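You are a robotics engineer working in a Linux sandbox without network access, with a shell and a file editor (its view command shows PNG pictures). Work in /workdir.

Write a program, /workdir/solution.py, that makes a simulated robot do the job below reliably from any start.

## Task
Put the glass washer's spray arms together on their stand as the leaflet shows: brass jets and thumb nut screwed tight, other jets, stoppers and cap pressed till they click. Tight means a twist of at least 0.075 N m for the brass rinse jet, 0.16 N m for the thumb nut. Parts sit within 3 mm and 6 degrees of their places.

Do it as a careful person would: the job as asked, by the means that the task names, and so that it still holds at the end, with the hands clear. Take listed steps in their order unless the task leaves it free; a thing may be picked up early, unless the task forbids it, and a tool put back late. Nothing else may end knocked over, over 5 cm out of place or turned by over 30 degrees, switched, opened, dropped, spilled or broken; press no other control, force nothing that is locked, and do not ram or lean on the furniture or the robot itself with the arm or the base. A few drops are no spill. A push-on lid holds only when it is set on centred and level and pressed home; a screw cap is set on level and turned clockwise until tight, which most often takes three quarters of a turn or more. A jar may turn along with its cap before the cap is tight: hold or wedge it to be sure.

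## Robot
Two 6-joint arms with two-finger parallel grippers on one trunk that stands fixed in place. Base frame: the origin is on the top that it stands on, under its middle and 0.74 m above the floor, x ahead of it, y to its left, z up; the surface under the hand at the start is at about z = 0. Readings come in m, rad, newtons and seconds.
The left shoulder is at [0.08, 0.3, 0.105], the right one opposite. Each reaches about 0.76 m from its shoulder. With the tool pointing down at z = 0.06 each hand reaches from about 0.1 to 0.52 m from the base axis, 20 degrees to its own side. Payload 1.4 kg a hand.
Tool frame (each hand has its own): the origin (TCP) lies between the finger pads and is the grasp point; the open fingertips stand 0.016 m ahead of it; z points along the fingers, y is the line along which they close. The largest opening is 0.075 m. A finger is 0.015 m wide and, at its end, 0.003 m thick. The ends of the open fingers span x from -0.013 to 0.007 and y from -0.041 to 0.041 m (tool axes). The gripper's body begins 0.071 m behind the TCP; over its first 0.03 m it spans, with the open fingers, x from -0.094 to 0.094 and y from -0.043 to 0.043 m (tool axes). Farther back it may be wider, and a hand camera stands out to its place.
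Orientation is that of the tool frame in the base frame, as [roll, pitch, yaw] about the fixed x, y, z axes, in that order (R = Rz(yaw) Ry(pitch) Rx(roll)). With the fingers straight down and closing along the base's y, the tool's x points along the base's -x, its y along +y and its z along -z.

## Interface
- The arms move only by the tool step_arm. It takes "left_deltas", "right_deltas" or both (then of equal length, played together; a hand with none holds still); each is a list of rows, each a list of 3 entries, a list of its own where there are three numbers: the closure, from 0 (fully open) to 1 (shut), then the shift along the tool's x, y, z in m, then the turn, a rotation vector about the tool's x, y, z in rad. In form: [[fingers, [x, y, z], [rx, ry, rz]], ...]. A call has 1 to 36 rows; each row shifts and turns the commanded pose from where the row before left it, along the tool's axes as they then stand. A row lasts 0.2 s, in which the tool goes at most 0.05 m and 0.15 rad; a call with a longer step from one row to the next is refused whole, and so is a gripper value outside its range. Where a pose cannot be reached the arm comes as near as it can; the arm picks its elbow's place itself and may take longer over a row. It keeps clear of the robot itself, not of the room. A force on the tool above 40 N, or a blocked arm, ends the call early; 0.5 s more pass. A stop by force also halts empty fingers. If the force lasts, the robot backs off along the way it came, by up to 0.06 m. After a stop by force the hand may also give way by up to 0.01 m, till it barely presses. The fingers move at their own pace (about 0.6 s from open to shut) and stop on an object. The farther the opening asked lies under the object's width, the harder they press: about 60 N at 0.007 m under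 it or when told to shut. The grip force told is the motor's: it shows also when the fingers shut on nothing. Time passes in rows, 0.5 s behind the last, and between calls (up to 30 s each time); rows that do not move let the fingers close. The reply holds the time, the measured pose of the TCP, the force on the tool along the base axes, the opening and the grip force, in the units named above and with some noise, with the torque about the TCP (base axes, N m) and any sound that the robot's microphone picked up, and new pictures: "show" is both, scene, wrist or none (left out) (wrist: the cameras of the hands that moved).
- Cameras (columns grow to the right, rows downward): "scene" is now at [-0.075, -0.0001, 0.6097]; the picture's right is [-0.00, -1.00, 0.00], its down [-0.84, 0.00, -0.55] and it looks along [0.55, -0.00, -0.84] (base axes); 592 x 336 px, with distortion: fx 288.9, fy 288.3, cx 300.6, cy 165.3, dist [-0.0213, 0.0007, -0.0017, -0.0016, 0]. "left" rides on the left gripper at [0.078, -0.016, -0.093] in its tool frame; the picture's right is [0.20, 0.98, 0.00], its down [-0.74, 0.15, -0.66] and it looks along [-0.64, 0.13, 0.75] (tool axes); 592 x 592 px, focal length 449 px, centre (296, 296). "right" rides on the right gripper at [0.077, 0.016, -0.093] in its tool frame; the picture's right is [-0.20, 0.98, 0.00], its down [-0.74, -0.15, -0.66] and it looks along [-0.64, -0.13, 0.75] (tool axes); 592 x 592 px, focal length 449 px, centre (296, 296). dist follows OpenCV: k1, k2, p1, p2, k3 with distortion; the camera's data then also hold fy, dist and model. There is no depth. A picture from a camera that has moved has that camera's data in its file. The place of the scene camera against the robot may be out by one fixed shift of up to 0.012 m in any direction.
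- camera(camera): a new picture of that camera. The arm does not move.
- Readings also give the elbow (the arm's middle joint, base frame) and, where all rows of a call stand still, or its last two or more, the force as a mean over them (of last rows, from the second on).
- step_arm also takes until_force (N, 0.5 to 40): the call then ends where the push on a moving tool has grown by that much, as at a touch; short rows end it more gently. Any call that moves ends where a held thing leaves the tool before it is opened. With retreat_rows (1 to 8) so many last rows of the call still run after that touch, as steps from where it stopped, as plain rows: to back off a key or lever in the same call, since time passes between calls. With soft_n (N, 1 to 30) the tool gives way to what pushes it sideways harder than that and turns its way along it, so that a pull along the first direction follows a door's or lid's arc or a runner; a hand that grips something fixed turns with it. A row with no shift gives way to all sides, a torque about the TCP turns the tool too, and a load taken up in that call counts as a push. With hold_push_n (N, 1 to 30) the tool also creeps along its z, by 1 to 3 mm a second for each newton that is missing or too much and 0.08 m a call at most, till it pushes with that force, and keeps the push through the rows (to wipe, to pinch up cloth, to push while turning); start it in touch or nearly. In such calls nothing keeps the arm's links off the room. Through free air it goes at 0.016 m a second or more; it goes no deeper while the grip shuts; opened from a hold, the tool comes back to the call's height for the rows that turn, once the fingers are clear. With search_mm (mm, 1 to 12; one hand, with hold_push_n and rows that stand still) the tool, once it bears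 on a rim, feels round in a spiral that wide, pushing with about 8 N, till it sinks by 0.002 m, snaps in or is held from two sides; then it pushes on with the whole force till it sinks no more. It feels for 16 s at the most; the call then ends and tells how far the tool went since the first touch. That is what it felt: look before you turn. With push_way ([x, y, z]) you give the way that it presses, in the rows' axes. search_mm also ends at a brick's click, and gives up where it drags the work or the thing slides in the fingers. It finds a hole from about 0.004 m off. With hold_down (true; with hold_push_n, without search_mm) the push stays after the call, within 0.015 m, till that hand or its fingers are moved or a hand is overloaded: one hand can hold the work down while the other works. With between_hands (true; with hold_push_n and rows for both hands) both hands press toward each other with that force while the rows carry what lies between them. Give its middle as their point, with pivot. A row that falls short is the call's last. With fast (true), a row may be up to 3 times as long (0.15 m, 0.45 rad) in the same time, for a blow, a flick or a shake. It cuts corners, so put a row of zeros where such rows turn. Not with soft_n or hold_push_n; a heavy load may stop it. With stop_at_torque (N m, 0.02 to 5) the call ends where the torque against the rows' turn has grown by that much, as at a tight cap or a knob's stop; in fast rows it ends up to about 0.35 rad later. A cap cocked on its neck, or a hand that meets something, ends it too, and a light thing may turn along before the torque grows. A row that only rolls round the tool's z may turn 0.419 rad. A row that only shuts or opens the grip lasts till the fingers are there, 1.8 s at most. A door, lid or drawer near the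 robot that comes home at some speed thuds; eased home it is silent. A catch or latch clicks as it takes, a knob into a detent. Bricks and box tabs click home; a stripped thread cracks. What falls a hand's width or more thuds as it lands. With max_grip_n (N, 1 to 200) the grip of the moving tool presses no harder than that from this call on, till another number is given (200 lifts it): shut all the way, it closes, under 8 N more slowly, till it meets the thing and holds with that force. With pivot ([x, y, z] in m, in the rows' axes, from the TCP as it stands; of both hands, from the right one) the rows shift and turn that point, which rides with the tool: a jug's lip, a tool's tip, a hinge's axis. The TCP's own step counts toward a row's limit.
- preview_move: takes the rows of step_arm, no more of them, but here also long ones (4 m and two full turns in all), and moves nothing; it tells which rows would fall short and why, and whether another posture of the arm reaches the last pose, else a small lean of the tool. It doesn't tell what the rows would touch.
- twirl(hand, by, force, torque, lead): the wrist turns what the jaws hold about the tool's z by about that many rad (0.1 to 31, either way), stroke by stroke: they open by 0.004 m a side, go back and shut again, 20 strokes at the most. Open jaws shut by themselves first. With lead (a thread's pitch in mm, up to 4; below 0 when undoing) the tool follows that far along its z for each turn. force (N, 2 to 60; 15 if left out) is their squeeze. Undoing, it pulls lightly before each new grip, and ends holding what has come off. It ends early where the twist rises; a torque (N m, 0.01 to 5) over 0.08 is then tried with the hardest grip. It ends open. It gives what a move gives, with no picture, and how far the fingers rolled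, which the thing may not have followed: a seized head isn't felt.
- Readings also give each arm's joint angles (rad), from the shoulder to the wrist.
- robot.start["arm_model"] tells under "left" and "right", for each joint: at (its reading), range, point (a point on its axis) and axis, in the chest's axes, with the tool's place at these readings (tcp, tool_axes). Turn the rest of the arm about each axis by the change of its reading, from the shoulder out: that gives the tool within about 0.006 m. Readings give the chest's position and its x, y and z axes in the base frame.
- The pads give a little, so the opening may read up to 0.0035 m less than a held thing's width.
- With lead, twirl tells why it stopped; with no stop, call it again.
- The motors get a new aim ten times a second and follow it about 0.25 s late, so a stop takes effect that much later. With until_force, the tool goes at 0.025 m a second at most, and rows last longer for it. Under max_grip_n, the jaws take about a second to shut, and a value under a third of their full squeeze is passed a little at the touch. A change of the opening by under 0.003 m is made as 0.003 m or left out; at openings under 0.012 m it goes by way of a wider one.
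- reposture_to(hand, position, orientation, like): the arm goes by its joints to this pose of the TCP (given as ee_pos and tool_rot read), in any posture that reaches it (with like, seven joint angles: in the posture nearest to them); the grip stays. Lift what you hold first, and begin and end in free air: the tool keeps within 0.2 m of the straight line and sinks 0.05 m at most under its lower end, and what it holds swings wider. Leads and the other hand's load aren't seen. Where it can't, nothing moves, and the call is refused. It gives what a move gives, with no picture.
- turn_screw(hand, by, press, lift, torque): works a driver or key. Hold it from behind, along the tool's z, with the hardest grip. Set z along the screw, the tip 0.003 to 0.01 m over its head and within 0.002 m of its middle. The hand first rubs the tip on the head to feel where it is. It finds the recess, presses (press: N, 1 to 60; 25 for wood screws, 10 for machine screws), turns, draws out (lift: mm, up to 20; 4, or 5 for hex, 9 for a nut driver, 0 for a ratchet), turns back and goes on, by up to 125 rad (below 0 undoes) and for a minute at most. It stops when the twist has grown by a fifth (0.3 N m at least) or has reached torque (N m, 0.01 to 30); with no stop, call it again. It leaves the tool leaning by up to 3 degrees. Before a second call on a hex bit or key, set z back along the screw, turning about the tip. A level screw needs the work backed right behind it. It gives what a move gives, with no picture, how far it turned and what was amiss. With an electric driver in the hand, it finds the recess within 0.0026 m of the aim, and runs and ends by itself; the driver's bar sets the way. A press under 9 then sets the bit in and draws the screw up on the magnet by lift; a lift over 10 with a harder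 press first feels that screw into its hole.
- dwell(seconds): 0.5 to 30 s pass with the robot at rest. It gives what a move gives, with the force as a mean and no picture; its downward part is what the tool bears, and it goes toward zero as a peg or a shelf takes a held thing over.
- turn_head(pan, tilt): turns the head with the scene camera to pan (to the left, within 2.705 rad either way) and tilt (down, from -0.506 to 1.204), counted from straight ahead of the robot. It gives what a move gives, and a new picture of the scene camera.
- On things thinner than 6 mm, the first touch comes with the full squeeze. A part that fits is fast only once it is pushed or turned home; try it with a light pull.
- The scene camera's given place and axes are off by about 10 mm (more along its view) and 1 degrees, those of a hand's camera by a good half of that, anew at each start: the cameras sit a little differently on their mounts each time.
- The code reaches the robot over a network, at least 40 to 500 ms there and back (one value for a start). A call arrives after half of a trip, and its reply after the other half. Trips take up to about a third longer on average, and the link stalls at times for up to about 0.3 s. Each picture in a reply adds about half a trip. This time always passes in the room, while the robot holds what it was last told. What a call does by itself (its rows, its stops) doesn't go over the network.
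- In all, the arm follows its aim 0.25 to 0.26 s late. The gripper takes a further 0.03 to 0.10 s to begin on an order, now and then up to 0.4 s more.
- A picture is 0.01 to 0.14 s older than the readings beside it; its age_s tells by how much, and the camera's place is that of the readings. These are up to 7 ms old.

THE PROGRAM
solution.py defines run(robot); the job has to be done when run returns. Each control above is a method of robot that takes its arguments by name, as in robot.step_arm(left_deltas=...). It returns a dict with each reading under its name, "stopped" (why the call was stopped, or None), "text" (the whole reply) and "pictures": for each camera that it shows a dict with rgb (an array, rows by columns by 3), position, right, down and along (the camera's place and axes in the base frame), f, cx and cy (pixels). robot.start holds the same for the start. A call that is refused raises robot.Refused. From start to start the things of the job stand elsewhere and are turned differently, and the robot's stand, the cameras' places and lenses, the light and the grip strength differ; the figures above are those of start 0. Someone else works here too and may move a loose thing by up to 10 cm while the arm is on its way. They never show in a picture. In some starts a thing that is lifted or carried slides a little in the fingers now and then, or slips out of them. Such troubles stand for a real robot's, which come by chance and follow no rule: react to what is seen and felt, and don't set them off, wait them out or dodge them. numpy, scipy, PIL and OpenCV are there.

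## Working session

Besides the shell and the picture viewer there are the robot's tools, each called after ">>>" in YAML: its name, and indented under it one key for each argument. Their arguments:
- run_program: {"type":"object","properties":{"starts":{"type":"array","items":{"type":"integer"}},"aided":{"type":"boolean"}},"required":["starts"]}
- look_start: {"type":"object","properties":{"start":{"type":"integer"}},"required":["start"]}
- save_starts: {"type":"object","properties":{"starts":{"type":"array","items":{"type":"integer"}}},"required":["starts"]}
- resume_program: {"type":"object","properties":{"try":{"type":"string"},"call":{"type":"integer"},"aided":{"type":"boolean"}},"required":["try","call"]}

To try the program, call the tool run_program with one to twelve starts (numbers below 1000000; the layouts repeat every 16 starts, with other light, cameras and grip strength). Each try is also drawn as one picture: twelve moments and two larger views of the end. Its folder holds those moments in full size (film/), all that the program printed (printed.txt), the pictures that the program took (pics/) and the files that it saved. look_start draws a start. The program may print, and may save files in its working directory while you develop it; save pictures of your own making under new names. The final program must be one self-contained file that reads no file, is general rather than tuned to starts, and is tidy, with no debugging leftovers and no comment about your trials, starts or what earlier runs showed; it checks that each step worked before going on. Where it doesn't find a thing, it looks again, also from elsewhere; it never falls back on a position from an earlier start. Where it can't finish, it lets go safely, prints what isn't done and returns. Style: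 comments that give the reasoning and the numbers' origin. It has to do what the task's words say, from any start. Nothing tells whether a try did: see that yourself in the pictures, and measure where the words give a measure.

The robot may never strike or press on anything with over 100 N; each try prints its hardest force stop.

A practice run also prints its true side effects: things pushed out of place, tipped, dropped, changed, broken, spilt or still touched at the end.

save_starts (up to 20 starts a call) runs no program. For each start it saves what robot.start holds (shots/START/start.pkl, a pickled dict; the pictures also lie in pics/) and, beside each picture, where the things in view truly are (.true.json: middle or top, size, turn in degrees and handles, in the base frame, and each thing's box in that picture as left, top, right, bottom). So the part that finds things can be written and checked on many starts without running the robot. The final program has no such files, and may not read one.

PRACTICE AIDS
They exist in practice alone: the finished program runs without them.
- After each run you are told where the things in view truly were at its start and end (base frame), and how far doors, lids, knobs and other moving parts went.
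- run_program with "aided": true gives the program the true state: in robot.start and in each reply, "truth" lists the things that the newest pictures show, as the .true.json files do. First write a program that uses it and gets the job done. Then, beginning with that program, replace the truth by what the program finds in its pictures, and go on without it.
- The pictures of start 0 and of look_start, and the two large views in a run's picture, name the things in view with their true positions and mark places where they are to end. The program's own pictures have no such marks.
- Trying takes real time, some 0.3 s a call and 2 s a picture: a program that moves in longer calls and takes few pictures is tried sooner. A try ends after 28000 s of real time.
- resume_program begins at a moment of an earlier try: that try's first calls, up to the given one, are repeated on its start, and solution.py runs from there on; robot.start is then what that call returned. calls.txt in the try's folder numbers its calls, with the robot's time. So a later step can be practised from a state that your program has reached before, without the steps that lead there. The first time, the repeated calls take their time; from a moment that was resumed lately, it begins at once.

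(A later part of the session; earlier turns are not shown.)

```bash
cd /workdir; cat src/40_chain.py src/50_arm.py
```

```text
# ---------------------------------------------------------------- an arm's joints

JOINTS = [0, 1, 3, 4, 5, 6]  # the third of the seven readings is a joint that these arms don't have


def angle_about(axis, a, b):
    """The turn about the axis that takes a towards b."""
    return np.arctan2(np.cross(a, b) @ axis, (a * b).sum(-1) - (a @ axis) * (b @ axis))


class Chain:
    """An upright joint, three parallel ones, and two whose axes cross in the wrist."""

    def __init__(self, start, hand):
        model, chest = start['arm_model'][hand], np.array(start['chest position'])
        self.at, self.range = (np.array(model[key])[JOINTS] for key in ('at', 'range'))
        self.points, self.axes = np.array(model['point'])[JOINTS] + chest, unit(np.array(model['axis'])[JOINTS])
        self.rest = frame(rot(turn_of(np.array(model['tool_axes']).T)), model['tcp'] + chest)
        self.twists = frame(np.cross(np.eye(3), self.axes[:, None]), np.cross(self.points, self.axes))
        self.twists[:, 3, 3] = 0
        self.wrist = self.points[5] + self.axes[5] * ((self.points[4] - self.points[5]) @ self.axes[5])

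    def turns(self, q):
        d = (q - self.at)[..., None, None]
        return np.moveaxis(np.eye(4) + np.sin(d) * self.twists + (1 - np.cos(d)) * (self.twists @ self.twists), -3, 0)

    def tool(self, q, bends=(np.eye(4),) * 7):
        """The tool's pose; bends are small displacements before each joint and before the tool."""
        M = bends[6] @ self.rest
        for bend, turn in zip(bends[5::-1], self.turns(q)[::-1]):
            M = bend @ turn @ M
        return M

    def rates(self, q):
        """How the tool moves per displacement before each joint and before the tool, and per turn of each joint."""
        links = [np.eye(4), *itertools.accumulate(self.turns(q), np.matmul)]
        tcp = apply(links[6], self.rest[:3, 3])
        per_bend = np.array([lever(tcp - apply(link, point)) @ np.kron(np.eye(2), link[:3, :3])
                             for link, point in zip(links, [*self.points, self.rest[:3, 3]])])
        return per_bend, np.einsum('jab,jb->aj', per_bend[:6, :, 3:], self.axes)

    def joints(self, M):
        """The joint angles for one tool pose or for many; not a number where the arm is too short."""
        (up, across, _, _, sway, roll), (foot, shoulder, elbow, knuckle) = self.axes, self.points[:4]
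        move = M @ inv(self.rest)
        wrist = move[..., :3, :3] @ self.wrist + move[..., :3, 3]
        d0 = angle_about(up, np.cross(across, UP), wrist - foot)
        back = rot(-d0[..., None] * up)
        R, wrist = back @ move[..., :3, :3], (back @ (wrist - foot)[..., None])[..., 0] + foot
        lean = angle_about(sway, across, roll)
        d4 = np.sign(lean) * np.arccos(np.clip(R @ roll @ across, -1, 1)) - lean
        pitch = angle_about(across, rot(d4[..., None] * sway) @ roll, R @ roll)
        d5 = angle_about(roll, (rot(pitch[..., None] * across) @ sway)[..., None, :] @ R, sway)[..., 0]
        reach = wrist - rot(pitch[..., None] * across) @ (self.wrist - knuckle) - shoulder
        upper, fore = elbow - shoulder, knuckle - elbow
        cosine = ((reach ** 2).sum(-1) - upper @ upper - fore @ fore) / (2 * norm(upper) * norm(fore))
        d2 = np.arccos(np.where(np.abs(cosine) < 1, cosine, np.nan)) - angle_about(across, upper, fore)
        d1 = angle_about(across, upper + rot(np.nan_to_num(d2)[..., None] * across) @ fore, reach)
        q = self.at + np.stack([d0, d1, d2, pitch - d1 - d2, d4, d5], -1)
        middle = self.range.mean(1)
        return (q - middle + np.pi) % (2 * np.pi) - np.pi + middle

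    def slack(self, q):
        """How far the nearest joint is from its stop; below zero where the pose is out of reach."""
        return np.nan_to_num(np.minimum(q - self.range[:, 0], self.range[:, 1] - q).min(-1), nan=-1)


# ---------------------------------------------------------------- moving an arm

# A moving joint trails its command by a fixed angle (rad; the shoulder by more, the more it bears) and by a time (s).
FRICTION = np.array([5.5, 0, 12, 10.5, 10, 10]) * 1e-3
LAG = np.array([0, .08, .08, .22, .22, .2])
STIFFNESS = np.array([80, 80, 80, 10, 10, 10])  # N m for each rad that a joint is held back from its command
ROW = .2


class Setback(Exception):
    """A step went wrong in a way that a new attempt may put right."""


class Arm:
    """One arm: its readings, the estimate of how far they are off, and moves that allow for friction.

    `error` holds a small displacement before each joint and before the tool (7 x 6), half of each joint's
    backlash (6), and what is left over near the present posture (6).
    """

    def __init__(self, robot, hand):
        self.robot, self.hand, self.chain = robot, hand, Chain(robot.start, hand)
        self.side = 1 if hand == 'left' else -1
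        self.uncalibrate()
        self.play = np.zeros(6)  # -1 to 1: where each joint is in its backlash
        self.opening, self.held, self.q, self.heard = .075, None, None, ''
        self.read(robot.start)
        self.command, self.bias, self.looked_from = self.q, np.zeros(6), self.q
        view = View(robot.start['pictures'][hand])
        self.told_mount, self.mount = inv(self.chain.tool(self.q)) @ view.pose, self.find_mount(view)
        eye = self.mount[:3, 3] / MM + [4, 0, -12]
        self.lens = Block(list(itertools.product((-17, 17), repeat=3)) @ self.mount[:3, :3].T + eye)
        self.sight = Block([eye, *itertools.product((8, 18), (-8, 8), (-3, 0))])
        self.rod = Block([end + corner for end in (eye, np.array([-18, 0, -115]))
                          for corner in itertools.product((-6, 6), repeat=3)])

    def uncalibrate(self):
        self.error = np.r_[np.zeros(42), 4e-3, np.zeros(11)]
        self.correct(0)

    def doubt(self):
        """2 mm and 0.6 degrees a link and 1.2 degrees a joint add up to the 2 to 6 degrees told for the tool."""
        links = [spread(2, .6) + np.outer(*[np.r_[0, 0, 0, axis]] * 2) * .02 ** 2 for axis in self.chain.axes]
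        return block_diag(*links, spread(2, .6), np.eye(6) * 2e-3 ** 2, LOCAL_DOUBT)

    def correct(self, change):
        self.error = self.error + change
        places = frame(p=[*self.chain.points, self.chain.rest[:3, 3]])
        self.bends = nudge(places, self.error[:42].reshape(7, 6) + np.outer(np.arange(7) == 6, self.error[48:]))
        self.bends = self.bends @ inv(places)

    def rates(self):
        """How the camera moves with each entry of `error`."""
        per_bend, per_joint = self.chain.rates(self.q)
        return lever(self.camera[:3, 3] - self.pose[:3, 3]) @ np.hstack([*per_bend, -per_joint * self.play, per_bend[6]])

    def find_mount(self, view):
        """The camera's true place on the hand, from where the edges of the open fingers show."""
        wires = Body([Wire((np.array(line) + [0, self.width / 2 / MM, 0]) * [1, side, 1])
                      for line in (FINGER_SIDE, FINGER_BACK) for side in (1, -1)])
        told = self.chain.tool(self.q)
        doubt = lever(told[:3, 3] - view.eye) @ spread(4, .45) @ lever(told[:3, 3] - view.eye).T
        fits = [view.fit(wires, nudge(told, np.r_[view.pose[:3, :2] @ shift * MM, 0, 0, 0]), doubt, told,
                         reaches=(12, 8, 5, 3, 2, 2)) for shift in itertools.product((-5, 0, 5), repeat=2)]
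        return inv(max(fits, key=lambda fit: fit.score).pose) @ view.pose

    def read(self, reply):
        told = frame(Rotation.from_euler('xyz', reply[self.hand + '_tool_rot']).as_matrix(), reply[self.hand + '_ee_pos'])
        q = self.chain.joints(told)
        if self.q is not None:
            self.play = np.clip(self.play + (q - self.q) / 4e-3, -1, 1)
        self.q, self.reply, self.heard = q, reply, self.heard + str(reply.get('heard', ''))
        self.width, self.torque = reply[self.hand + '_width'], np.array(reply[self.hand + '_torque'])

    @property
    def angles(self):
        """The joints' angles beyond their backlash."""
        return self.q - self.error[42:48] * self.play

    @property
    def pose(self):
        return self.pose_at(self.angles)

    @property
    def camera(self):
        return self.pose @ self.mount

    def pose_at(self, angles):
        return self.chain.tool(angles, self.bends)

    def angles_for(self, M):
        """The joint angles at which the tool truly has this pose, or these poses."""
        q = self.chain.joints(M @ inv(self.pose) @ self.chain.tool(self.angles))
        for _ in range(3):
            q = np.where(np.isnan(q), self.angles, q)
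            q = self.chain.joints(M @ inv(self.pose_at(q)) @ self.chain.tool(q))
        return q

    def grounded(self, poses):
        """These tool poses, raised or lowered till the held part touches the table."""
        return raised(poses, -apply(poses @ self.held.pose, self.held.kind.corners)[..., 2].min(-1))

    def fingers(self):
        return [Thing(body, self.pose @ frame(p=side * self.width / 2 * EY)) for body, side in zip(FINGERS, (1, -1))]

    def row(self, step=np.eye(4)):
        return [float(np.clip(1 - self.opening / .075, 0, 1)), step[:3, 3].tolist(), turn_of(step[:3, :3]).tolist()]

    def rows_through(self, aims, fast=False):
        """Rows that take the joints' command through these angles, one each, or more where one would be too long."""
        aims = np.clip(aims, *(self.chain.range + [.004, -.004]).T)
        poses, rows = self.chain.tool(np.vstack([self.command, aims])), []
        for before, after in zip(poses, poses[1:]):
            way = offset(after, before)
            count = int(max(norm(way[:3]) / .049, norm(way[3:]) / .148) / (1 + 2 * fast)) + 1
            parts = nudge(before, np.outer(np.linspace(0, 1, count + 1), way))
            rows += map(self.row, inv(parts[:-1]) @ parts[1:])
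        self.command = aims[-1]
        return rows

    def play_rows(self, rows, **options):
        """Returns why the rows ended early, if they did."""
        for first in range(0, len(rows), 36):
            reply = self.robot.step_arm(**{self.hand + '_deltas': rows[first:first + 36]}, **options)
            self.read(reply)
            trouble = reply['stopped'] or next((key for key in reply if 'out of reach' in key), None)
            if trouble:
                self.resync()
                return trouble

    def resync(self):
        """No reading tells where a stop left the command, but a move to the present pose sets it to that."""
        position, orientation, like = (self.reply[self.hand + key] for key in ('_ee_pos', '_tool_rot', '_joint angles'))
        self.command = self.q
        with contextlib.suppress(self.robot.Refused):
            self.read(self.robot.reposture_to(hand=self.hand, position=position, orientation=orientation, like=like))

    def friction(self, q):
        """The shoulder's share is 0.052 rad for each metre that the wrist stands out."""
        wrist = apply(self.chain.tool(q) @ inv(self.chain.rest), self.chain.wrist[None])[..., 0, :]
        return FRICTION + np.multiply.outer(norm((wrist - self.chain.points[1])[..., :2], axis=-1), [0, .052, 0, 0, 0, 0])

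    def timed(self, path, pace, fast):
        """The joint angles row by row along a list of them: `pace` metres a row, and less at both ends."""
        path = np.vstack([self.angles, path])
        poses = self.chain.tool(path)
        moves = norm(offset(poses[1:], poses[:-1]).reshape(-1, 2, 3), axis=2)
        turn = np.minimum(.12, 5 * pace) * (1 + fast)
        rows = np.r_[0, np.cumsum(np.maximum(moves[:, 0] / pace, moves[:, 1] / turn) + 1e-6)]
        count = int(rows[-1] + min(2, 3 * rows[-1])) + 1
        speed = np.minimum(np.minimum(np.arange(count), np.arange(count)[::-1]) + .5, 2)
        times = np.r_[0, np.cumsum(speed)] / speed.sum() * rows[-1]
        return np.array([np.interp(times, rows, joint) for joint in path.T]).T

    def follow(self, path, pace=.015, free=True, push=0, twist=0, fast=False):
        """Goes through a list of joint angles. Each joint's command leads by as much as the joint trails.

        In free air the command then goes back to the joint, which would otherwise slip on at the next jolt.
        A held part is pushed down with `push` all the way, and tried with `twist` at the end.
        """
        if np.isnan(path).any():
            return 'a pose is out of reach'
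        q = self.timed(path, pace, fast)
        steps = np.pad(np.diff(q, axis=0) * (np.ptp(q, axis=0) > 1e-3), ((1, 1), (0, 0)))
        aims, way = [], np.zeros(6)
        bias = self.bias + (self.load(push - self.held.kind.weight) if self.held else 0)
        for here, friction, before, after in zip(q, self.friction(q), steps, steps[1:]):
            way = np.where(np.abs(after) > 1e-4, np.sign(after), way)
            aim = here + bias + (friction + self.error[42:48]) * way + LAG * (before + after) / (2 * ROW)
            aims.append(np.where(way, aim, self.command))
        aims += [aims[-1] + (self.load(0, twist, q[-1]) if twist else 0)] * 2 + [aims[-1] - friction * way] * free
        trouble = self.play_rows(self.rows_through(aims, fast), fast=fast)
        if free and not trouble:
            self.bias = self.bias + .2 * np.clip(q[-1] - self.angles, -.01, .01) * np.abs(way)
            if np.abs(q[-1] - self.angles).max() > .04:  # friction and sag leave a quarter of that at the most
                self.resync()
        return trouble

    def load(self, force, twist=0, q=None):
        """By how much the command must pass the joints for the held part to push down, and clockwise, so hard."""
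        q = self.q if q is None else q
        rates = lever(self.pose_at(q)[:3, :3] @ self.held.pose[:3, 3]) @ self.chain.rates(q)[1]
        return -(force * rates[2] + twist * rates[5]) / STIFFNESS

    def way(self, start, *goals):
        """Joint angles along the straight lines from one pose to the next."""
        poses = []
        for before, goal in zip([start, *goals], goals):
            way = offset(goal, before)
            poses.append(nudge(before, np.outer(np.linspace(0, 1, int(norm(way[:3]) / .008) + 2)[1:], way)))
        path = self.angles_for(np.vstack(poses))
        if self.chain.slack(path).min() < .012:
            raise Setback('a pose is out of reach')
        return path

    def go(self, path, pace=.015, **options):
        trouble = self.follow(path, pace, **options)
        if trouble:
            raise Setback(trouble)

    def move(self, *goals, **options):
        self.go(self.way(self.pose, *goals), **options)

    def shifted(self, point, shift, joints):
        """The joint angles at which a point of the tool is shifted so, if only these joints move."""
        rates = (lever(self.pose[:3, :3] @ point) @ self.chain.rates(self.q)[1])[:3, joints]
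        angles = self.angles
        angles[joints] += np.linalg.lstsq(rates, shift, rcond=None)[0]
        return angles

    def settle(self, place, point, across, up, tries=4):
        """Brings a point of the tool to a place, within these tolerances.

        A joint stops up to 0.005 rad from its aim whenever it moves. So few of them move: the wrist, which has
        the shortest lever, and the shoulder for the height.
        """
        for left in range(tries, -1, -1):
            miss = place - apply(self.pose, point)
            if not left or norm(miss[:2]) < across and abs(miss[2]) < up:
                return
            joints = [1, 3, 4] if norm(miss[:2]) < 4 * MM else [0, 1, 2]
            change = self.shifted(point, miss, joints) - self.angles
            change[np.abs(change) * .25 < .45 * np.where(np.arange(6) == 1, up, across)] = 0
            self.go([self.angles + change])

    def grip(self, opening, force=200):
        """Opens or shuts the fingers, after taking off any push that the arm would then give in to."""
        strained = np.abs(self.command - self.bias - self.q).max() > .015
        rows = self.rows_through([self.q + self.bias] * 2) if strained else []
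        self.opening, self.held = opening, None if opening else self.held
        self.play_rows(rows + [self.row()], max_grip_n=force)

    def let_go(self, room):
        self.grip(min(self.width + room, .075))

    def picture(self):
        """A new picture. The joints may have crept since the last reading; its camera's place tells how far."""
        picture = self.robot.camera(camera=self.hand)['pictures'][self.hand]
        self.q = self.chain.joints(camera_pose(picture) @ inv(self.told_mount))
        return picture

    def gaps(self, q, opening, points, floor, load=None):
        """For each posture, how far the hand and its load keep from these points and from the floor, and how far
        the points keep from the camera's line of sight to the pads.

        The pieces far from the finger tips are less well placed, so they count as a little larger. The robot keeps
        clear of itself by the poses that it reads, not by the true ones.
        """
        pieces = [(shape, frame(p=side * opening / 2 * EY), margin) for finger, side in zip(FINGERS, (1, -1))
                  for shape, margin in zip(finger.shapes, (0, 1.5 * MM, 4 * MM))]
        pieces += [(shape, np.eye(4), 4 * MM) for shape in (RAIL.shapes[0], MOTOR, WRIST, self.lens, self.rod)]
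        if load:
            pieces.append((load.kind.hull, load.pose, 0))
        poses, told = self.pose_at(q), self.chain.tool(q)
        robot = ROBOT.dots[cKDTree(told[:, :3, 3]).query(ROBOT.dots)[0] < .16]
        local = np.hstack([apply(inv(poses), points), apply(inv(told), robot)]).astype(np.float32).transpose(2, 0, 1).copy()

        def distance(shape, M):
            corners, planes = apply(M, shape.corners), shape.planes @ inv(M)
            near, least = np.ones(local.shape[1:], bool), np.full(len(poses), 30 * MM)
            for axis, low, high in zip(local, corners.min(0) - 25 * MM, corners.max(0) + 25 * MM):
                near &= (axis > low) & (axis < high)
            np.minimum.at(least, near.nonzero()[0], (planes[:, :3] @ local[:, near] + planes[:, 3:]).max(0))
            return least

        gap, height = np.min([distance(shape, M) - margin for shape, M, margin in pieces], 0), 1
        for shape, M, margin in pieces:
            placed = apply(poses @ M, shape.corners)
            height = np.minimum(height, (placed[..., 2] - floor(placed, .01 * (margin > 0) + .003)).min(1) - margin)
        return gap, height, distance(self.sight, np.eye(4))
```

```bash
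cd /workdir; cat src/60_world.py
```

```text
# ---------------------------------------------------------------- what is where

LOCAL_DOUBT = spread(.6, .15)  # of a hand's pose, what a calibration of the links leaves unexplained
FIT_DOUBT = spread(.25, .1)  # of a fitted pose, from the errors of the shapes themselves
ON_TABLE = spread((15, 15, .2), (.05, .05, 4))
ZONES = {STAND: ((.18, .46), (-.28, .1), (0, 180)),  # the x, y and turn in which each large thing is sought
         ARM_BOARD: ((.24, .42), (.12, .38), (-15, 16)), JET_BOARD: ((.24, .42), (-.53, -.28), (-15, 16)),
         TUB: ((.2, .4), (.42, .66), (-6, 7)), LEAFLET: ((.44, .6), (-.22, .12), (-9, 10))}
INVENTORY = {RING: 3, WASH_ARM: 1, SLEEVE: 1, RINSE_ARM: 1, BLUE_JET: 4, ORANGE_JET: 2, STOPPER: 2, BRASS_JET: 4,
             NUT: 1, CAP: 1}


class Head:
    """The scene camera, as an owner of errors like an arm."""

    def __init__(self, picture):
        self.camera = camera_pose(picture)

    def correct(self, change):
        self.camera = nudge(self.camera, change)

    def rates(self):
        return np.eye(6)


class World:
    """One Kalman filter over the errors of the cameras' poses and the poses of all things.

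    Whatever a picture shows thus both locates that thing and calibrates the arm that took the picture.
    """

    def __init__(self, arms):
        self.arms, self.cover, self.slots, self.built = arms, np.zeros((0, 0)), {}, []
        for arm in arms:
            arm.uncalibrate()
            self.enter(arm, arm.doubt())

    @property
    def things(self):
        return [owner for owner in self.slots if isinstance(owner, Thing)]

    def loose(self, kind=None):
        return [thing for thing in self.things
                if isinstance(thing.kind, Part) and kind in (None, thing.kind) and thing not in self.built]

    def enter(self, owner, doubt):
        self.slots[owner] = np.arange(len(doubt)) + len(self.cover)
        self.cover = block_diag(self.cover, doubt)
        return owner

    def attach(self, thing, host, doubt):
        """Enters a thing that sits on another, and so shares what isn't known about that one's pose."""
        self.enter(thing, doubt)
        share = np.eye(len(self.cover))
        share[np.ix_(self.slots[thing], self.slots[host])] = lever(thing.pose[:3, 3] - host.pose[:3, 3])
        self.cover = share @ self.cover @ share.T
        thing.host = host
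        self.built.append(thing)
        return thing

    def load_of(self, thing):
        """A thing and all that sits on it."""
        things = [thing]
        for other in self.built:
            things += [other] * (other.host in things)
        return things

    def loosen(self, thing, doubt):
        """Allows for a move of a thing, together with all that sits on it."""
        share = np.zeros((len(self.cover), 6))
        for other in self.load_of(thing):
            share[self.slots[other]] = lever(other.pose[:3, 3] - thing.pose[:3, 3])
        self.cover += share @ doubt @ share.T

    def forget(self, thing):
        gone, self.built = self.slots.pop(thing), [other for other in self.built if other is not thing]
        self.cover = np.delete(np.delete(self.cover, gone, 0), gone, 1)
        self.slots = {owner: slot - 6 * (slot[0] > gone[0]) for owner, slot in self.slots.items()}

    def sight(self, view, thing):
        """How the thing's pose as the camera sees it depends on the filter's state."""
        H = np.zeros((6, len(self.cover)))
        H[:, self.slots[view.owner]] = -lever(thing.pose[:3, 3] - view.eye) @ view.owner.rates()
        if thing in self.slots:
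            H[:, self.slots[thing]] = np.eye(6)
        return H

    def in_front(self, view, point, radius, but=None):
        """The things that may hide something of a ball."""
        way = point - view.eye
        return [thing for thing in self.things if thing is not but and not norm(
            np.cross(thing.middle - view.eye, unit(way))) > thing.kind.radius + radius]

    def observe(self, view, thing, least=.3):
        """Fits a known thing and, if that share of its edges is there, learns from it. Returns the fit."""
        H = self.sight(view, thing)
        doubt, gap = H @ self.cover @ H.T + FIT_DOUBT, 3 + 2 * thing.kind.long
        others = self.in_front(view, thing.middle, thing.kind.radius, thing)
        fit = view.find(thing.kind, thing.pose, doubt, gap, others)
        if fit.score < .55 and thing not in self.built:  # perhaps it was nudged, or placed wrongly from a poor view
            nudged = spread((4, 4, 3), 2) if isinstance(thing.kind, Part) else spread((4, 4, .2), (.05, .05, 1))
            wider = view.find(thing.kind, thing.pose, doubt + nudged, gap, others)
            if wider.score > max(fit.score + .12, least + .1) and wider.all_round > .3:
                self.loosen(thing, nudged)
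                fit, doubt = wider, doubt + nudged
        if fit.score > least:
            gain = self.cover @ H.T @ inv(np.eye(6) + fit.info @ doubt)
            change = gain @ (fit.info @ offset(fit.pose, thing.pose) + fit.pull)
            self.cover -= gain @ fit.info @ H @ self.cover
            self.cover = (self.cover + self.cover.T) / 2
            for owner, slot in self.slots.items():
                owner.correct(change[slot])
            view.pose = view.owner.camera
        return fit

    def head_view(self, picture):
        view = View(picture)
        view.owner, view.pose, view.fits = self.head, self.head.camera, {}
        return view

    @staticmethod
    def sweep(view, body):
        """Tries a large thing all over its end of the table, in a picture of the scene camera."""
        xs, ys, yaws = ZONES[body]
        places = np.array(list(itertools.product(np.arange(*xs, 6 * MM), np.arange(*ys, 6 * MM), [0])))
        found = []
        for R in rot(np.outer(np.arange(*yaws, 3) * DEG, UP)):
            points, ways = view.edges(body, frame(R, places.mean(0)), 4, ())
            points, ways = points[::1 + len(points) // 90], ways[::1 + len(points) // 90]
            merit = view.match(points, ways, frame(R, places), 1) / len(points)
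            found.append((merit.max(), frame(R, places[merit.argmax()])))
        fits = [view.fit(body, M, spread((5, 5, 8), (.7, .7, 2)), gap=3)
                for _, M in sorted(found, key=lambda pair: -pair[0])[:5]]
        return max(fits, key=lambda fit: fit.score)

    def locate_furniture(self, picture):
        self.head = self.enter(Head(picture), spread(10, 1))
        view, things = self.head_view(picture), []
        for body in ZONES:
            things.append(self.enter(Thing(body, level(self.sweep(view, body).pose)), ON_TABLE))
            self.observe(view, things[-1], .2)
        self.stand, *self.boards, self.tub, self.leaflet = things

    def follow_stand(self, picture):
        """Whether the scene camera shows the stand in another place than was thought; it is then entered there."""
        view, stand = self.head_view(picture), self.stand
        here, best = view.fit(STAND, stand.pose, spread((2, 2, 2), .5), gap=3), self.sweep(view, STAND)
        pose = level(best.pose)
        if pose[:3, 0] @ stand.pose[:3, 0] < 0:  # it looks the same from both sides
            pose = pose @ frame(rot(np.pi * UP))
        moved = best.score > here.score + .05 and (np.abs(offset(pose, stand.pose)) > [.006] * 3 + [.04] * 3).any()
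        if moved:
            change = pose @ inv(stand.pose)
            for thing in self.load_of(stand):
                thing.pose = change @ thing.pose
            self.loosen(stand, ON_TABLE)
        return moved

    def floor(self, points, margin=0):
        """The height of the table, a board or the stand's foot under these points."""
        plates = [(board, BOARD_HALF) for board in self.boards] + [(self.stand, half) for half in FOOT_HALVES]
        on = [(np.abs(apply(inv(thing.pose), points)[..., :2]) < half + margin).all(-1) for thing, half in plates]
        return np.any(on, 0) * BOARD_TOP

    def obstacles(self, around, but=(), detail=.05):
        """Points on all that a hand working about these places could meet; they lie closer near the first."""
        around = np.reshape(around, (-1, 3))
        things = [thing for thing in self.things if thing not in (*but, *self.boards)] + self.fixtures()
        points = []
        for thing in things:
            few = apply(thing.pose, thing.kind.few_dots)
            points.append(few)
            if norm(few - around[0], axis=1).min() < detail:
                points.append(thing.dots[norm(thing.dots - around[0], axis=1) < detail])
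        points = np.vstack(points)
        return points[(points[:, 2] > 3 * MM) & (cKDTree(around).query(points)[0] < .25)]

    def fixtures(self):
        return [Thing(body, board.pose) for body, board in zip((ARM_FIXTURES, JET_FIXTURES), self.boards)]

    def take_in(self, arm, picture):
        """Learns from a picture of this hand's camera about every known thing in it."""
        # What the calibration leaves unexplained changes smoothly with the posture.
        kept = min(.97, np.exp(-norm(arm.q - arm.looked_from) / .6))
        local, arm.looked_from = self.slots[arm][48:], arm.q
        self.cover[local] *= kept
        self.cover[:, local] *= kept
        self.cover[np.ix_(local, local)] += (1 - kept ** 2) * LOCAL_DOUBT
        arm.correct(np.r_[np.zeros(48), (kept - 1) * arm.error[48:]])
        view = View(picture)
        view.owner, view.pose, view.fits = arm, arm.camera, {}
        hand = arm.fingers() + [Thing(RAIL, arm.pose)]
        if arm.held:
            self.check_hold(view, arm)
            hand.append(Thing(arm.held.kind, arm.pose @ arm.held.pose))
        view.free[view.silhouette(hand, 4)] = 0
        view.fields.clear()
        shown = {thing: view.shows(apply(thing.pose, thing.kind.dots[::7])).mean()
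                 for thing in self.things if thing not in (self.tub, self.leaflet)}
        for thing in sorted(shown, key=lambda thing: -shown[thing] * view.scale(thing.middle) * thing.kind.radius):
            if shown[thing] > .1 and view.scale(thing.middle) > (600 if thing.kind.long else 1300):
                view.fits[thing] = self.observe(view, thing, .4 if thing.kind.long else .5)
        return view

    def check_hold(self, view, arm):
        """Measures how the held part sits between the pads, where it may have slid or tipped since the last look."""
        held, turn = arm.held, np.kron(np.eye(2), arm.pose[:3, :3])
        fits, others = [], [*arm.fingers(), self.stand, *self.built]
        for slide in spread((.3, .05, .3), (.2, 1, .2)), spread((3, .2, 3), (1, 8, 1)):
            doubt = turn @ (held.doubt + slide) @ turn.T
            fit = view.find(held.kind, arm.pose @ held.pose, doubt, 3 + 2 * held.kind.long, others)
            fits.append((fit.score - .06 * len(fits), fit, doubt))
        held.score, fit, doubt = max(fits, key=lambda entry: entry[0])
        if held.score > .3:
            held.pose, held.doubt = inv(arm.pose) @ fit.pose, turn.T @ inv(inv(doubt) + fit.info / 4) @ turn

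    def seeds(self, view, least):
        """Places within the arms' reach where something at least that round shows, the roundest first."""
        step, blur, finest = (1, 0, 0) if view.owner is self.head else (3, 2, 1150)
        uv = np.mgrid[:view.free.shape[1]:step, :view.free.shape[0]:step].T.astype(float)
        points = view.ground(uv, .015)
        scale = view.scale(points)
        reach = np.min([norm(points - arm.chain.points[0], axis=2) for arm in self.arms], 0)
        searched = (view.free > 0) & ~view.silhouette([self.tub, self.leaflet])
        searched = searched[::step, ::step] & (scale > finest) & (reach < .62) & (reach > .08)
        angles, merit = np.arange(14) * 2 * np.pi / 14, np.zeros(scale.shape, np.float32)
        for radius in 7.5 * MM, 10.5 * MM, 15.5 * MM:
            circle = uv[searched, None] + radius * scale[searched, None, None] * heading(angles)[:, :2]
            found = sample(view.field(blur), circle).reshape(len(circle), 28) @ heading(2 * angles)[:, :2].ravel() / 14
            merit[searched] = np.maximum(merit[searched], found)
        peaks = (merit > least) & (merit == cv2.dilate(merit, np.ones((7, 7))))
        # A part lies on the bare table or a board; round patches of cloths and of the room have none about them.
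        colours = view.colours[::step, ::step]
        bare = (norm(colours[..., :2], axis=2) < .12) & (colours[..., 2] > -.8) | (self.floor(view.ground(uv, 0)) > 0)
        circle = uv[peaks, None] + .022 * scale[peaks, None, None] * heading(angles)[:, :2]
        free = sample(view.free, circle)
        peaks[peaks] = (sample(bare.astype(np.float32), circle / step) * free).sum(1) > .45 * free.sum(1)
        return points[peaks][np.argsort(-merit[peaks])]

    def explains(self, view, point):
        """Whether a known thing is what shows at this point."""
        beyond, on_foot = view.ground(view.project(point), np.array([[-.01], [.011]]))
        return any(norm(np.cross(thing.middle - point, unit(point - view.eye))) < .012
                   or thing.hides(on_foot if thing is self.stand else beyond, view.eye)[0]
                   for thing in self.in_front(view, point, .01) if thing not in self.boards)

    def locate_arm(self, view, kind, hubs):
        """Tries a spray arm in all directions about each of these places."""
        turns, doubt = rot(np.outer(np.arange(0, 180, 2) * DEG, UP)), spread((4, 4, 8), (3, 3, 2))
        points, ways = kind.outline(.5 * UP, 6 * MM)
        poses = np.array([frame(turns, view.ground(view.project(hub), height + .02) - .02 * UP)
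                          for hub in hubs for height in (.006, .017)]).reshape(-1, 4, 4)  # lying, or in its cradles
        fits = [view.fit(kind, M, doubt, reaches=(3, 2, 2), gap=2)
                for M in poses[np.argsort(-view.match(points, ways, poses, 0))[:8]]]
        best = max(fits, key=lambda fit: fit.score, default=Fit(None))
        if best.score > .35:
            thing = self.enter(Thing(kind, best.pose), doubt)
            thing.score = self.observe(view, thing).score

    def glance(self, picture):
        """Enters what the scene camera shows. A small part is six pixels wide there: a guess, to be checked."""
        view = self.head_view(picture)
        for thing in [self.stand, *self.boards]:
            self.observe(view, thing)
        seeds = self.seeds(view, .66)
        for kind in WASH_ARM, RINSE_ARM:
            known = [thing for thing in self.things if thing.kind is kind]
            if not known or known[0] not in self.built and self.observe(view, known[0]).score < .35:
                for thing in known:
                    self.forget(thing)
                self.locate_arm(view, kind, [point for point in seeds if not self.explains(view, point)])
        fixtures = cKDTree(np.vstack([thing.dots for thing in self.fixtures()]))
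        for point in seeds:
            uv = view.project(point)
            *hue, shade = np.median(sample(view.colours, uv + heading(np.arange(8.))[:, :2] * view.scale(point) * 5 * MM), 0)
            kind = min((BLUE_JET, ORANGE_JET, CAP, BRASS_JET, STOPPER), key=lambda kind: norm(hue - .7 * kind.hue))
            on_blue = self.floor(point) and point[1] > self.stand.pose[1, 3]  # dark and blue shows through holes there
            if on_blue and kind in (BLUE_JET, STOPPER) or kind is STOPPER and shade > -.8:
                if fixtures.query(point)[0] < .008:
                    continue
                kind = max((RING, NUT, SLEEVE), key=lambda kind: next(self.rough_fits(kind, view, uv))[0])
            if not self.explains(view, point):
                middle = view.ground(uv, self.floor(point) + .7 * kind.height) - .7 * kind.height * UP
                self.enter(Thing(kind, frame(p=middle)), spread((5, 5, 1), (2, 2, 20)))

    def rests(self, kind, view, uv):
        """The poses in which a part that shows about at this pixel may rest, each with its doubt."""
        flat, leaning = spread((3, 3, .3), (.5, .5, 12)), spread((3, 3, 2), (8, 8, 12))
        round_about = rot(np.outer(np.arange(12) * 30 * DEG, UP))
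        spins = rot(np.outer([0, 20, 40] if kind is BRASS_JET else [0], DEG * UP))
        ways = [(R, flat) for R in spins]
        if not kind.two_way:
            ways += [(R @ rot(np.pi * EY), flat) for R in spins]
        ways += [(R @ rot(np.pi / 2 * EY) @ rot(30 * DEG * UP), spread((3, 3, .5), (2, 2, 12)))
                 for R in round_about[:6 if kind.two_way else 12]]
        ways += [(R @ rot(22 * DEG * EY), leaning) for R in round_about[::2]]
        for floor in {float(self.floor(view.ground(uv, .015), margin)) for margin in (-.016, .016)}:
            for R, doubt in ways:
                height = floor - ((kind.dots - kind.middle) @ R[2]).min()
                yield frame(R, view.ground(uv, height) - R @ kind.middle), doubt

    def rough_fits(self, kind, view, uv):
        """(merit, pose, doubt) for each way in which this kind could lie at the pixel."""
        shifts = np.array(list(itertools.product(np.arange(-6, 7, 2), np.arange(-6, 7, 2), [0], [0], [0], [0]))) * MM
        for M, doubt in self.rests(kind, view, uv):
            points, ways = view.edges(kind, M, 5, ())
            merit = view.match(points, ways, nudge(M, shifts), 1) / (len(points) + 5)
            yield merit.max(), nudge(M, shifts[merit.argmax()]), doubt

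    def identify(self, view, point, but=None):
        """The small part that best explains what shows about there, and the doubt of its resting pose."""
        uv, scale = view.project(point), view.scale(point)
        hue = np.median(sample(view.colours, uv + np.mgrid[-2:3, -2:3].T * 2.5 * MM * scale), (0, 1))[:2]
        H = self.sight(view, Thing(None, frame(p=point)))
        unsure = H @ self.cover @ H.T * np.outer(*[[0, 0, 1, 1, 1, 0]] * 2) + FIT_DOUBT
        rough = [(*entry, kind) for kind in INVENTORY if not kind.long and norm(hue - kind.hue) < kind.hue_range + .17
                 for entry in self.rough_fits(kind, view, uv)]
        best = Thing(None, None), None
        for merit, M, doubt, kind in sorted(rough, key=lambda entry: -entry[0])[:7]:
            if merit > .25:
                fit = view.find(kind, M, doubt + unsure, 3, self.in_front(view, point, kind.radius, but))
                thing = Thing(kind, fit.pose)
                thing.score, thing.scale = self.merit(view, thing, fit), scale
                if thing.score > max(best[0].score, .3):
                    thing.pose = nudge(M, offset(fit.pose, M) * (np.diag(doubt) > [0, 0, 1e-6, .002, .002, 0]))
                    best = thing, doubt
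        return best

    @staticmethod
    def merit(view, thing, fit):
        """How well a fitted part explains the picture: its edges are there, no others, and the colour is right."""
        dots = thing.dots
        dots = dots[view.shows(dots) & ~thing.hides(dots + unit(view.eye - dots) * MM, view.eye)]
        if len(dots) < 10 or fit.score < .3:
            return 0
        inner = np.argsort(norm(view.project(dots) - view.project(thing.middle), axis=1))[:len(dots) * 2 // 3]
        *hue, shade = np.median(sample(view.colours, view.project(dots[inner])), 0)
        if norm(hue - thing.kind.hue) > thing.kind.hue_range or not thing.kind.shade[0] < shade < thing.kind.shade[1]:
            return 0
        return (fit.score + 2 * fit.all_round) / 3 - .5 * view.strays(thing)

    def adopt(self, view, thing, doubt):
        """Enters a newly found part, unless a better one already fills its room; those that are worse go."""
        inside = thing.middle + (thing.dots - thing.middle) * .7
        rivals = [other for other in self.loose() if cKDTree(inside).query(
            other.middle + (other.dots - other.middle) * .7)[0].min() < 2.5 * MM]
        if all(other.score + other.kind.radius < thing.score + thing.kind.radius for other in rivals):
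            for other in rivals:
                self.forget(other)
            view.fits[thing] = self.observe(view, self.enter(thing, doubt))

    def recheck(self, view, thing, merit):
        """Tries all other ways that a known part could lie, and drops it if it isn't there."""
        new, doubt = self.identify(view, thing.middle, thing)
        if new.score > merit + .04 or merit < .25:
            self.forget(thing)
            if new.kind:
                self.adopt(view, new, doubt)
        else:
            thing.score, thing.scale = merit, view.scale(thing.middle)

    def search(self, view, near, within):
        """Brings the list of small loose parts about a place up to date with this picture."""
        for thing in self.loose():
            if not thing.kind.long and norm(thing.middle - near) < within and thing in view.fits and thing in self.slots and self.in_view(view, thing) > .8:
                merit = self.merit(view, thing, view.fits[thing])
                if merit < .25 or merit < .7 and view.scale(thing.middle) > 1.2 * thing.scale:
                    self.recheck(view, thing, merit)
                elif merit > thing.score:
                    thing.score, thing.scale = merit, view.scale(thing.middle)
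        for point in self.seeds(view, .34)[:25]:
            if norm(point - near) < within and not self.explains(view, point):
                thing, doubt = self.identify(view, point)
                if thing.score > .42 and self.in_view(view, thing) > .4:
                    self.adopt(view, thing, doubt)

    def in_view(self, view, thing):
        """The share of a thing that neither the hand nor other things hide."""
        dots = thing.dots[::5]
        seen = view.shows(dots)
        for other in self.in_front(view, thing.middle, thing.kind.radius, thing):
            if other not in self.boards:
                seen &= ~other.hides(dots, view.eye)
        return seen.mean()
```

```bash
cd /workdir; cat src/70_hands.py src/75_plan.py
```

```text
# ---------------------------------------------------------------- looking, reaching and grasping

DOWN = np.diag([-1., 1, -1])
PAD = np.array([1.5, 0, 11]) * MM  # the middle of the pads, 5 mm short of their tips
LEANS = np.arange(-170, 181, 10) * DEG
SPINS = np.arange(24) * 15 * DEG
ROOM = 12 * MM  # by which the fingers open wider than a part
PARKED = np.array([-1.05, .05, 1.3, 1.25, np.pi / 2, 0])  # high, and turned out to the arm's own side
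HOVER = 12 * MM  # from this far above its host a held part doesn't hide it from the camera


def attitude(yaw, lean):
    """The tool's axes: straight down, leant so that the camera sinks, and turned about the upright."""
    return rot(np.multiply.outer(yaw, UP)) @ rot(np.multiply.outer(lean, -EY)) @ DOWN


@functools.cache
def holds(kind):
    """Each lean and grip height for this kind of part, and the tool's poses on the part for them at each spin."""
    leans, grips = np.array(list(itertools.product(LEANS, kind.grips))).T
    R = attitude(SPINS, leans[:, None])
    return leans, grips, frame(R, grips[:, None, None] * UP - R @ PAD)


class Hands:
    """Both arms at work in the world: safe travel, search, and picking and putting parts."""

    def __init__(self, robot):
        self.robot, self.arms = robot, [Arm(robot, hand) for hand in ('right', 'left')]
        self.world = self.busy = None

    def look(self, arm, near=None, within=.06):
        """Takes in a picture of this hand's camera, and searches it for parts about a place."""
        view = self.world.take_in(arm, arm.picture())
        if near is not None:
            self.world.search(view, near, within)
        return view

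    def on_spindle(self, pose):
        return norm((pose - self.world.stand.pose)[:2, 3]) < 8 * MM

    def overview(self):
        """A picture of the scene camera with both arms out of its way."""
        if self.busy:
            self.travel(self.busy, PARKED)
        return self.robot.turn_head(pan=0, tilt=.88)['pictures']['scene']

    def survey(self):
        picture = self.overview()
        self.world.follow_stand(picture)
        self.world.glance(picture)

    def begin(self):
        """Finds the furniture and calibrates the arms; all over again if the stand was moved meanwhile."""
        for arm in self.arms:
            high = arm.angles - [0, .3, 0, 0, 0, 0]
            arm.follow(np.vstack([np.linspace(arm.angles, high, 8), np.linspace(high, PARKED, 30)]), .04)
        picture = self.overview()
        for _ in range(3):
            self.world = World(self.arms)
            self.world.locate_furniture(picture)
            for arm in self.arms[::-1]:
                self.calibrate(arm)
            first, picture = picture, self.overview()
            before, after = (World.sweep(View(shot), STAND).pose for shot in (first, picture))
            if norm(before[:2, 3] - after[:2, 3]) < 6 * MM and abs(np.cross(before[:3, 0], after[:3, 0])[2]) < .04:
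                break
        self.world.glance(picture)

    def calibrate(self, arm):
        """Three looks at the stand, which has the clearest edges, from different postures."""
        away = self.world.stand.pose[:3, 3] - arm.chain.points[0]
        for short, swing, roll in (.05, 0, 0), (.09, -.2 * arm.side, -.7 * arm.side), (.02, .15 * arm.side, 0):
            azimuth = np.arctan2(away[1], away[0]) + swing
            place = arm.chain.points[0] * [1, 1, 0] + (norm(away[:2]) - short) * heading(azimuth) + .19 * UP
            poses = frame(rot(np.outer(np.arange(10, 50, 5) * DEG, np.cross(heading(azimuth), UP)))
                          @ attitude(azimuth + roll, 0), place)
            self.travel(arm, poses[np.argmax(arm.chain.slack(arm.angles_for(poses)) > .1)])
            self.look(arm)

    def travel(self, arm, goal, opening=None):
        """Goes to a pose, or to joint angles, by the shortest of some ever higher ways that is clear."""
        if self.busy not in (None, arm):
            self.travel(self.busy, PARKED)
        self.busy = arm
        end = arm.angles_for(goal) if goal.ndim > 1 else goal
        if arm.chain.slack(end) < .012:
            raise Setback('a pose is out of reach')
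        if goal is PARKED and norm(end - arm.angles) < .1:
            return
        lift = 0
        if arm.held:  # it first rises straight off a peg, out of a socket, or off the spindle
            part = arm.pose @ arm.held.pose
            lift = max(.025, self.on_spindle(part) * ((SPINDLE_TOP + 14) * MM - part[2, 3]))
        points = self.world.obstacles(arm.pose_at(np.linspace(arm.angles, end, 9))[:, :3, 3], detail=0)

        def upwards(q, height):
            path = arm.angles_for(raised(arm.pose_at(q), np.arange(0, height + 1e-6, .01)))
            return np.vstack([q, path[np.cumprod(arm.chain.slack(path) > .03) > 0][1:]])

        ways = []
        for rise, fall, swing in itertools.product((0, .04, .1), (0, .04, .1), (0, .12, .25, .4, .6)):
            out, back = upwards(arm.angles, rise + lift), upwards(end, fall)[::-1]
            share = np.linspace(0, 1, 26)[1:-1, None]
            middle = out[-1] + (back[0] - out[-1]) * (3 - 2 * share) * share ** 2
            middle[:, 1] -= swing * np.sin(np.pi * share[:, 0]) ** .7  # the shoulder lifts the whole arm
            ways.append((rise + fall + .6 * swing, np.vstack([out, middle, back])[1:]))
        best = None
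        for length, path in sorted(ways, key=lambda way: way[0]):
            q = np.vstack([arm.angles, path])
            gap = np.minimum(*arm.gaps(q, max(arm.width, opening or 0), points, self.world.floor, arm.held)[:2])
            gone = np.r_[0, np.cumsum(norm(np.diff(arm.pose_at(q)[:, :3, 3], axis=0), axis=1))]
            wanted = np.minimum(20 * MM, np.minimum(gap[0] + .1 * gone, gap[-1] + .1 * (gone[-1] - gone)) - 2 * MM)
            lack = max(0, (wanted - gap).max())
            if best is None or lack < best[0]:
                best = lack, path, gap
            if not lack:
                break
        lack, path, gap = best
        if lack and gap[1:-1].min() < min(0, gap[0], gap[-1]) - 2 * MM and not arm.held and goal is not PARKED:
            raise Setback('no way is clear')
        arm.opening = arm.opening if opening is None else opening
        arm.go(path, np.clip(1.6 * np.minimum(gap[1:], gap[:-1]), .014, .04))

    def explore(self, found, near=None, looks=24):
        """Looks over the table until found() holds, each time from where most is to be seen that wasn't yet."""
        world = self.world
        cells = np.mgrid[-.05:.66:.02, -.8:.5:.02, .01:.02].reshape(3, -1).T
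        if near is None:
            apart = np.min([norm(np.maximum(np.abs(cells - board.pose[:3, 3])[:, :2] - BOARD_HALF, 0), axis=1)
                            for board in world.boards], 0)
        else:
            apart = norm(cells - near, axis=1)
        worth = 1 / (1 + (apart / .06) ** 4)
        for thing in world.loose():  # what only the scene camera has seen may well be something else
            worth[norm(cells - thing.middle, axis=1) < .02] += 20 * (near is None and not thing.score)
        worth[cKDTree(world.obstacles(cells, world.loose() + [world.stand], 0)).query(cells)[0] < .02] *= .05
        options = []
        for arm in self.arms:
            grid = np.array([(azimuth * DEG, *reach, roll) for azimuth in range(-90, 91, 15) for roll in (0, -1.7, 1.7)
                             for reach in ((.2, 0), (.26, 0), (.32, .1), (.39, .25), (.46, .45))])
            azimuth, radius, lean, roll = grid.T
            poses = frame(rot(lean[:, None] * np.cross(heading(azimuth), UP)) @ attitude(azimuth + roll, 0),
                          arm.chain.points[0] * [1, 1, 0] + radius[:, None] * heading(azimuth) + .14 * UP)
            q = arm.angles_for(poses)
            poses, q = poses[arm.chain.slack(q) > .06], q[arm.chain.slack(q) > .06]
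            gap = arm.gaps(q, .075, world.obstacles(poses[:, :3, 3], detail=0), world.floor)[0]
            view = View(self.robot.start['pictures'][arm.hand])
            view.pose = arm.camera
            view.free[view.silhouette([Thing(body, arm.pose @ frame(p=side * .0375 * EY))
                                       for body, side in zip(FINGERS, (1, -1))] + [Thing(RAIL, arm.pose)], 22)] = 0
            view.free[:22] = view.free[-22:] = view.free[:, :22] = view.free[:, -22:] = 0
            for k in np.flatnonzero(gap > .02):
                view.pose = poses[k] @ arm.mount
                options.append((arm, q[k], view.shows(cells) & (view.scale(cells) > 1350)))
        for _ in range(looks):
            if found():
                return True
            k = np.argmax([worth @ seen / (2 + norm((q - arm.angles) * [1.5, 1, 1, 0, 1, 1]) + 3 * (arm is not self.busy))
                           for arm, q, seen in options])
            arm, q, seen = options.pop(k)
            try:
                self.travel(arm, q, .075)
            except Setback:
                continue
            self.look(arm, arm.pose[:3, 3], 1)
            worth[seen] *= .06
        return found()




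# ---------------------------------------------------------------- choosing how to hold a part

SCREW_GRIP = 10.5 * MM  # a height of the pads over the seat that suits the part all the way down its thread
REGRASP = 3  # what setting a part down and taking it anew costs, in the units of strain()


class Seat:
    """A place for a kind of part, in the axes of the thing that takes it, and how it is put there.

    The part must find its way in `depth` above the seat, and is clear of its host from `clear` on. All in mm.
    """

    def __init__(self, kind, how, host, at, depth, clear, R=np.eye(3)):
        self.kind, self.how, self.host, self.depth, self.clear = kind, how, host, depth * MM, clear * MM
        self.place = frame(R, np.array(at) * MM)

    @property
    def pose(self):
        return self.host.pose @ self.place


class Planner:
    """Weighs all holds on a part by how well they suit both where it lies and where it is to go."""

    def __init__(self, world):
        self.world, self.failures = world, []

    def strain(self, arm, poses, opening, rises, points, own=None):
        """What it costs to have the tool at each of these heights above each pose; infinite where it can't be.

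        Joints near their stops, a leaning tool, little room round the hand, a blocked view and having gone wrong
        before all add to it.
        """
        shape, poses = poses.shape[:-2], poses.reshape(-1, 4, 4)
        cost = np.full((len(rises), len(poses)), np.inf)
        alive = np.flatnonzero((poses[:, 2, 2] < -.45) & (np.abs(poses[:, 2, 1]) < .6))
        for row, rise in zip(cost, rises):
            if len(alive):
                q = arm.angles_for(raised(poses[alive], rise))
                slack = arm.chain.slack(q)
                alive, q, slack = (values[slack > .04] for values in (alive, q, slack))
            if len(alive):
                gap, height, sight = arm.gaps(q, opening, points, self.world.floor)
                if own is not None:  # the part itself is meant to be no farther than ROOM / 2 from the pads
                    gap = np.minimum(gap, 1.5 * arm.gaps(q, opening, own, self.world.floor)[0])
                row[alive] = (np.maximum(0, 1 - slack / .25) ** 2 * 2 + (1 + poses[alive, 2, 2]) * 2
                              + np.maximum(0, 1 - gap / (7 * MM)) ** 2 * 4 + np.maximum(0, 1 - height / (4 * MM)) ** 2 * 2
                              + (rise >= rises[1]) * np.clip(1 - sight / (4 * MM), 0, 1))
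                row[alive[(gap < -2 * MM) | (height < .3 * MM)]] = np.inf
                alive = alive[np.isfinite(row[alive])]
        for other, pose in self.failures:
            cost += 1.5 * (other is arm) * (norm(offset(poses, pose).reshape(-1, 2, 3), axis=2) < [.02, .5]).all(1)
        return np.maximum.accumulate(cost).reshape((len(rises),) + shape)

    def taking(self, arm, thing):
        """The cost of each hold on a part where it lies."""
        kind = thing.kind
        points = self.world.obstacles(thing.middle, [thing])
        own = apply(thing.pose, kind.few_dots)
        cost = self.strain(arm, thing.pose @ holds(kind)[2], kind.width + ROOM, (.035, .012, 0), points, own)[-1]
        return cost + (kind is BRASS_JET) * np.abs(np.sin(3 * SPINS))

    def putting(self, arm, seat, poses):
        """The cost of each of these tool poses for a part on its seat, and how far above it the hand must let go."""
        rises = np.r_[seat.clear + HOVER, np.linspace(max(0, seat.depth - 9 * MM), 0, int(seat.depth / .012) + 1)]
        points = self.world.obstacles(seat.pose[:3, 3])
        cost = self.strain(arm, poses, seat.kind.width + .7 * ROOM, rises, points)[1:]
        cost = cost + ((rises[1:] / (30 * MM)) ** 2).reshape((-1,) + (1,) * (cost.ndim - 1))
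        cost, rise = cost.min(0), rises[1:][cost.argmin(0)]
        if seat.how == 'screw':  # a first turn before letting go starts the thread
            cost = cost + np.isinf(np.roll(cost, cost.shape[-1] // 4, -1))
        return cost, rise

    def stroking(self, arm, seat, poses, points):
        """The cost of having the tool at each of these poses about a part on its thread, and of coming down to it."""
        opening = seat.kind.width + ROOM
        return [self.strain(arm, poses, opening, rises, points)[-1] for rises in ((2 * MM, 0), (.022, .01, 0))]

    def strokes(self, thing, seat):
        """The best arm, first tool pose and sweep for turning a part: one to three flats of a hexagon a stroke."""
        leans, options = np.arange(-20, 41, 5)[:, None] * DEG, []
        R = attitude(SPINS, leans)
        poses = frame(level(thing.pose)[:3, :3], seat.pose[:3, 3] + SCREW_GRIP * UP) @ frame(R, -R @ PAD)
        points = self.world.obstacles(thing.middle, [thing])
        for arm in self.world.arms:
            there, coming = self.stroking(arm, seat, poses, points)
            ahead = np.maximum.accumulate([np.roll(there, k, -1) for k in range(13)])
            for flats in 1, 2, 3:
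                cost = ahead[4 * flats] + coming / 2 + (leans / (8 * DEG)) ** 2 + 6 / flats + (arm.side > 0)
                cost = cost + 99 * (thing.kind is BRASS_JET) * np.abs(np.sin(3 * SPINS))
                options.append((cost.min(), arm, poses.reshape(-1, 4, 4)[cost.argmin()], flats * np.pi / 3))
        cost, *best = min(options, key=lambda option: option[0])
        if not cost < 60:
            raise Setback(f'no hand can turn the {thing.kind.name}')
        return best

    def finishing(self, arm, seat):
        """The cost of putting a part on its seat from each hold. A round part may be turned on the way."""
        leans, _, poses = holds(seat.kind)
        cost = self.putting(arm, seat, seat.pose @ poses)[0]
        cost = cost + (leans[:, None] / DEG / {'slip': 60, 'rest': np.inf, 'press': 22, 'screw': 22}[seat.how]) ** 2
        if seat.kind.long:
            return np.minimum(cost, np.roll(cost, len(SPINS) // 2, 1))
        return np.broadcast_to(cost.min(1, keepdims=True), cost.shape)

    def rests(self, kind):
        """The seats on a bare spot of the table that both arms reach well: upright, then lying in several directions."""
        spots = np.mgrid[.16:.3:.01, -.2:.12:.01, :1].reshape(3, -1).T
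        room = cKDTree(self.world.obstacles(spots, detail=0)[:, :2]).query(spots[:, :2])[0]
        room[self.world.floor(spots, .03) > 0] = 0
        spot = spots[np.argmax(np.minimum(room, .09) - .1 * norm(spots - [.22, 0, 0], axis=1))]
        lying = [rot(yaw * UP) @ rot(np.pi / 2 * EY) for yaw in SPINS[::3]] * (not kind.long and not kind.two_way)
        return [Seat(kind, 'rest', Thing(None, frame(p=spot)), (0, 0, -(kind.corners @ R[2]).min() / MM), 0, 0, R)
                for R in [np.eye(3)] + lying]

    @staticmethod
    def tips(rest):
        """The angles by which a part may be let go askew on a rest and will fall into place, and what each costs.

        A stopper on its narrow stem topples at 19 degrees, all else at over 30.
        """
        most = 0 if rest.kind.long else 1 if rest.kind is STOPPER and rest.pose[2, 2] > .5 else 2
        steps = np.arange(-most, most + 1)
        return steps * (LEANS[1] - LEANS[0]), 1.5 * (steps / max(most, 1)) ** 2

    def setting_down(self, arm, rest):
        """The cost of setting the held part down on a rest, the tool's pose for that, and the part's afterwards."""
        (tips, extra), places = self.tips(rest), rest.pose @ frame(rot(np.outer(SPINS, UP)))
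        R = rot(np.outer(tips, EY))[:, None]
        poses = arm.grounded(places @ inv(arm.held.pose) @ frame(R, PAD - R @ PAD))
        cost = self.putting(arm, rest, poses)[0] + extra[:, None]
        tip, spin = np.unravel_index(cost.argmin(), cost.shape)
        return cost.min(), poses[tip, spin], places[spin]

    def choose(self, things, seat):
        """The best part, arm and hold, and where to put the part next: its seat, or a rest on the way there.

        The table lets the hand lean 50 degrees one way and 30 the other. So a part that stands on its head is first
        laid on its side, and one that lies may first be stood up.
        """
        arms = self.world.arms
        take = np.array([[self.taking(arm, thing) + 2 * (thing.score < .45) for arm in arms] for thing in things])
        goals, after = [seat], [np.array([self.finishing(arm, seat) for arm in arms])]
        for rest in self.rests(seat.kind):
            least = (take[:, None] + np.array(after)).min()
            if least < take.min() + after[0].min() + REGRASP * min(len(goals), 2):
                break
            there = np.array([self.finishing(arm, rest) for arm in arms])
            askew = np.min([np.roll(there, round(tip / (LEANS[1] - LEANS[0])) * len(seat.kind.grips), 1) + extra
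                            for tip, extra in zip(*self.tips(rest))], 0)
            goals.append(rest)
            after.append(askew + REGRASP + (there + np.min(after[:2], 0)).min())
        total = take[:, None] + np.array(after)
        if not np.isfinite(total.min()):
            raise Setback(f'no hold on a {seat.kind.name} will do')
        which, goal, arm, _, _ = np.unravel_index(total.argmin(), total.shape)
        return things[which], arms[arm], after[goal][arm], goals[goal]
```

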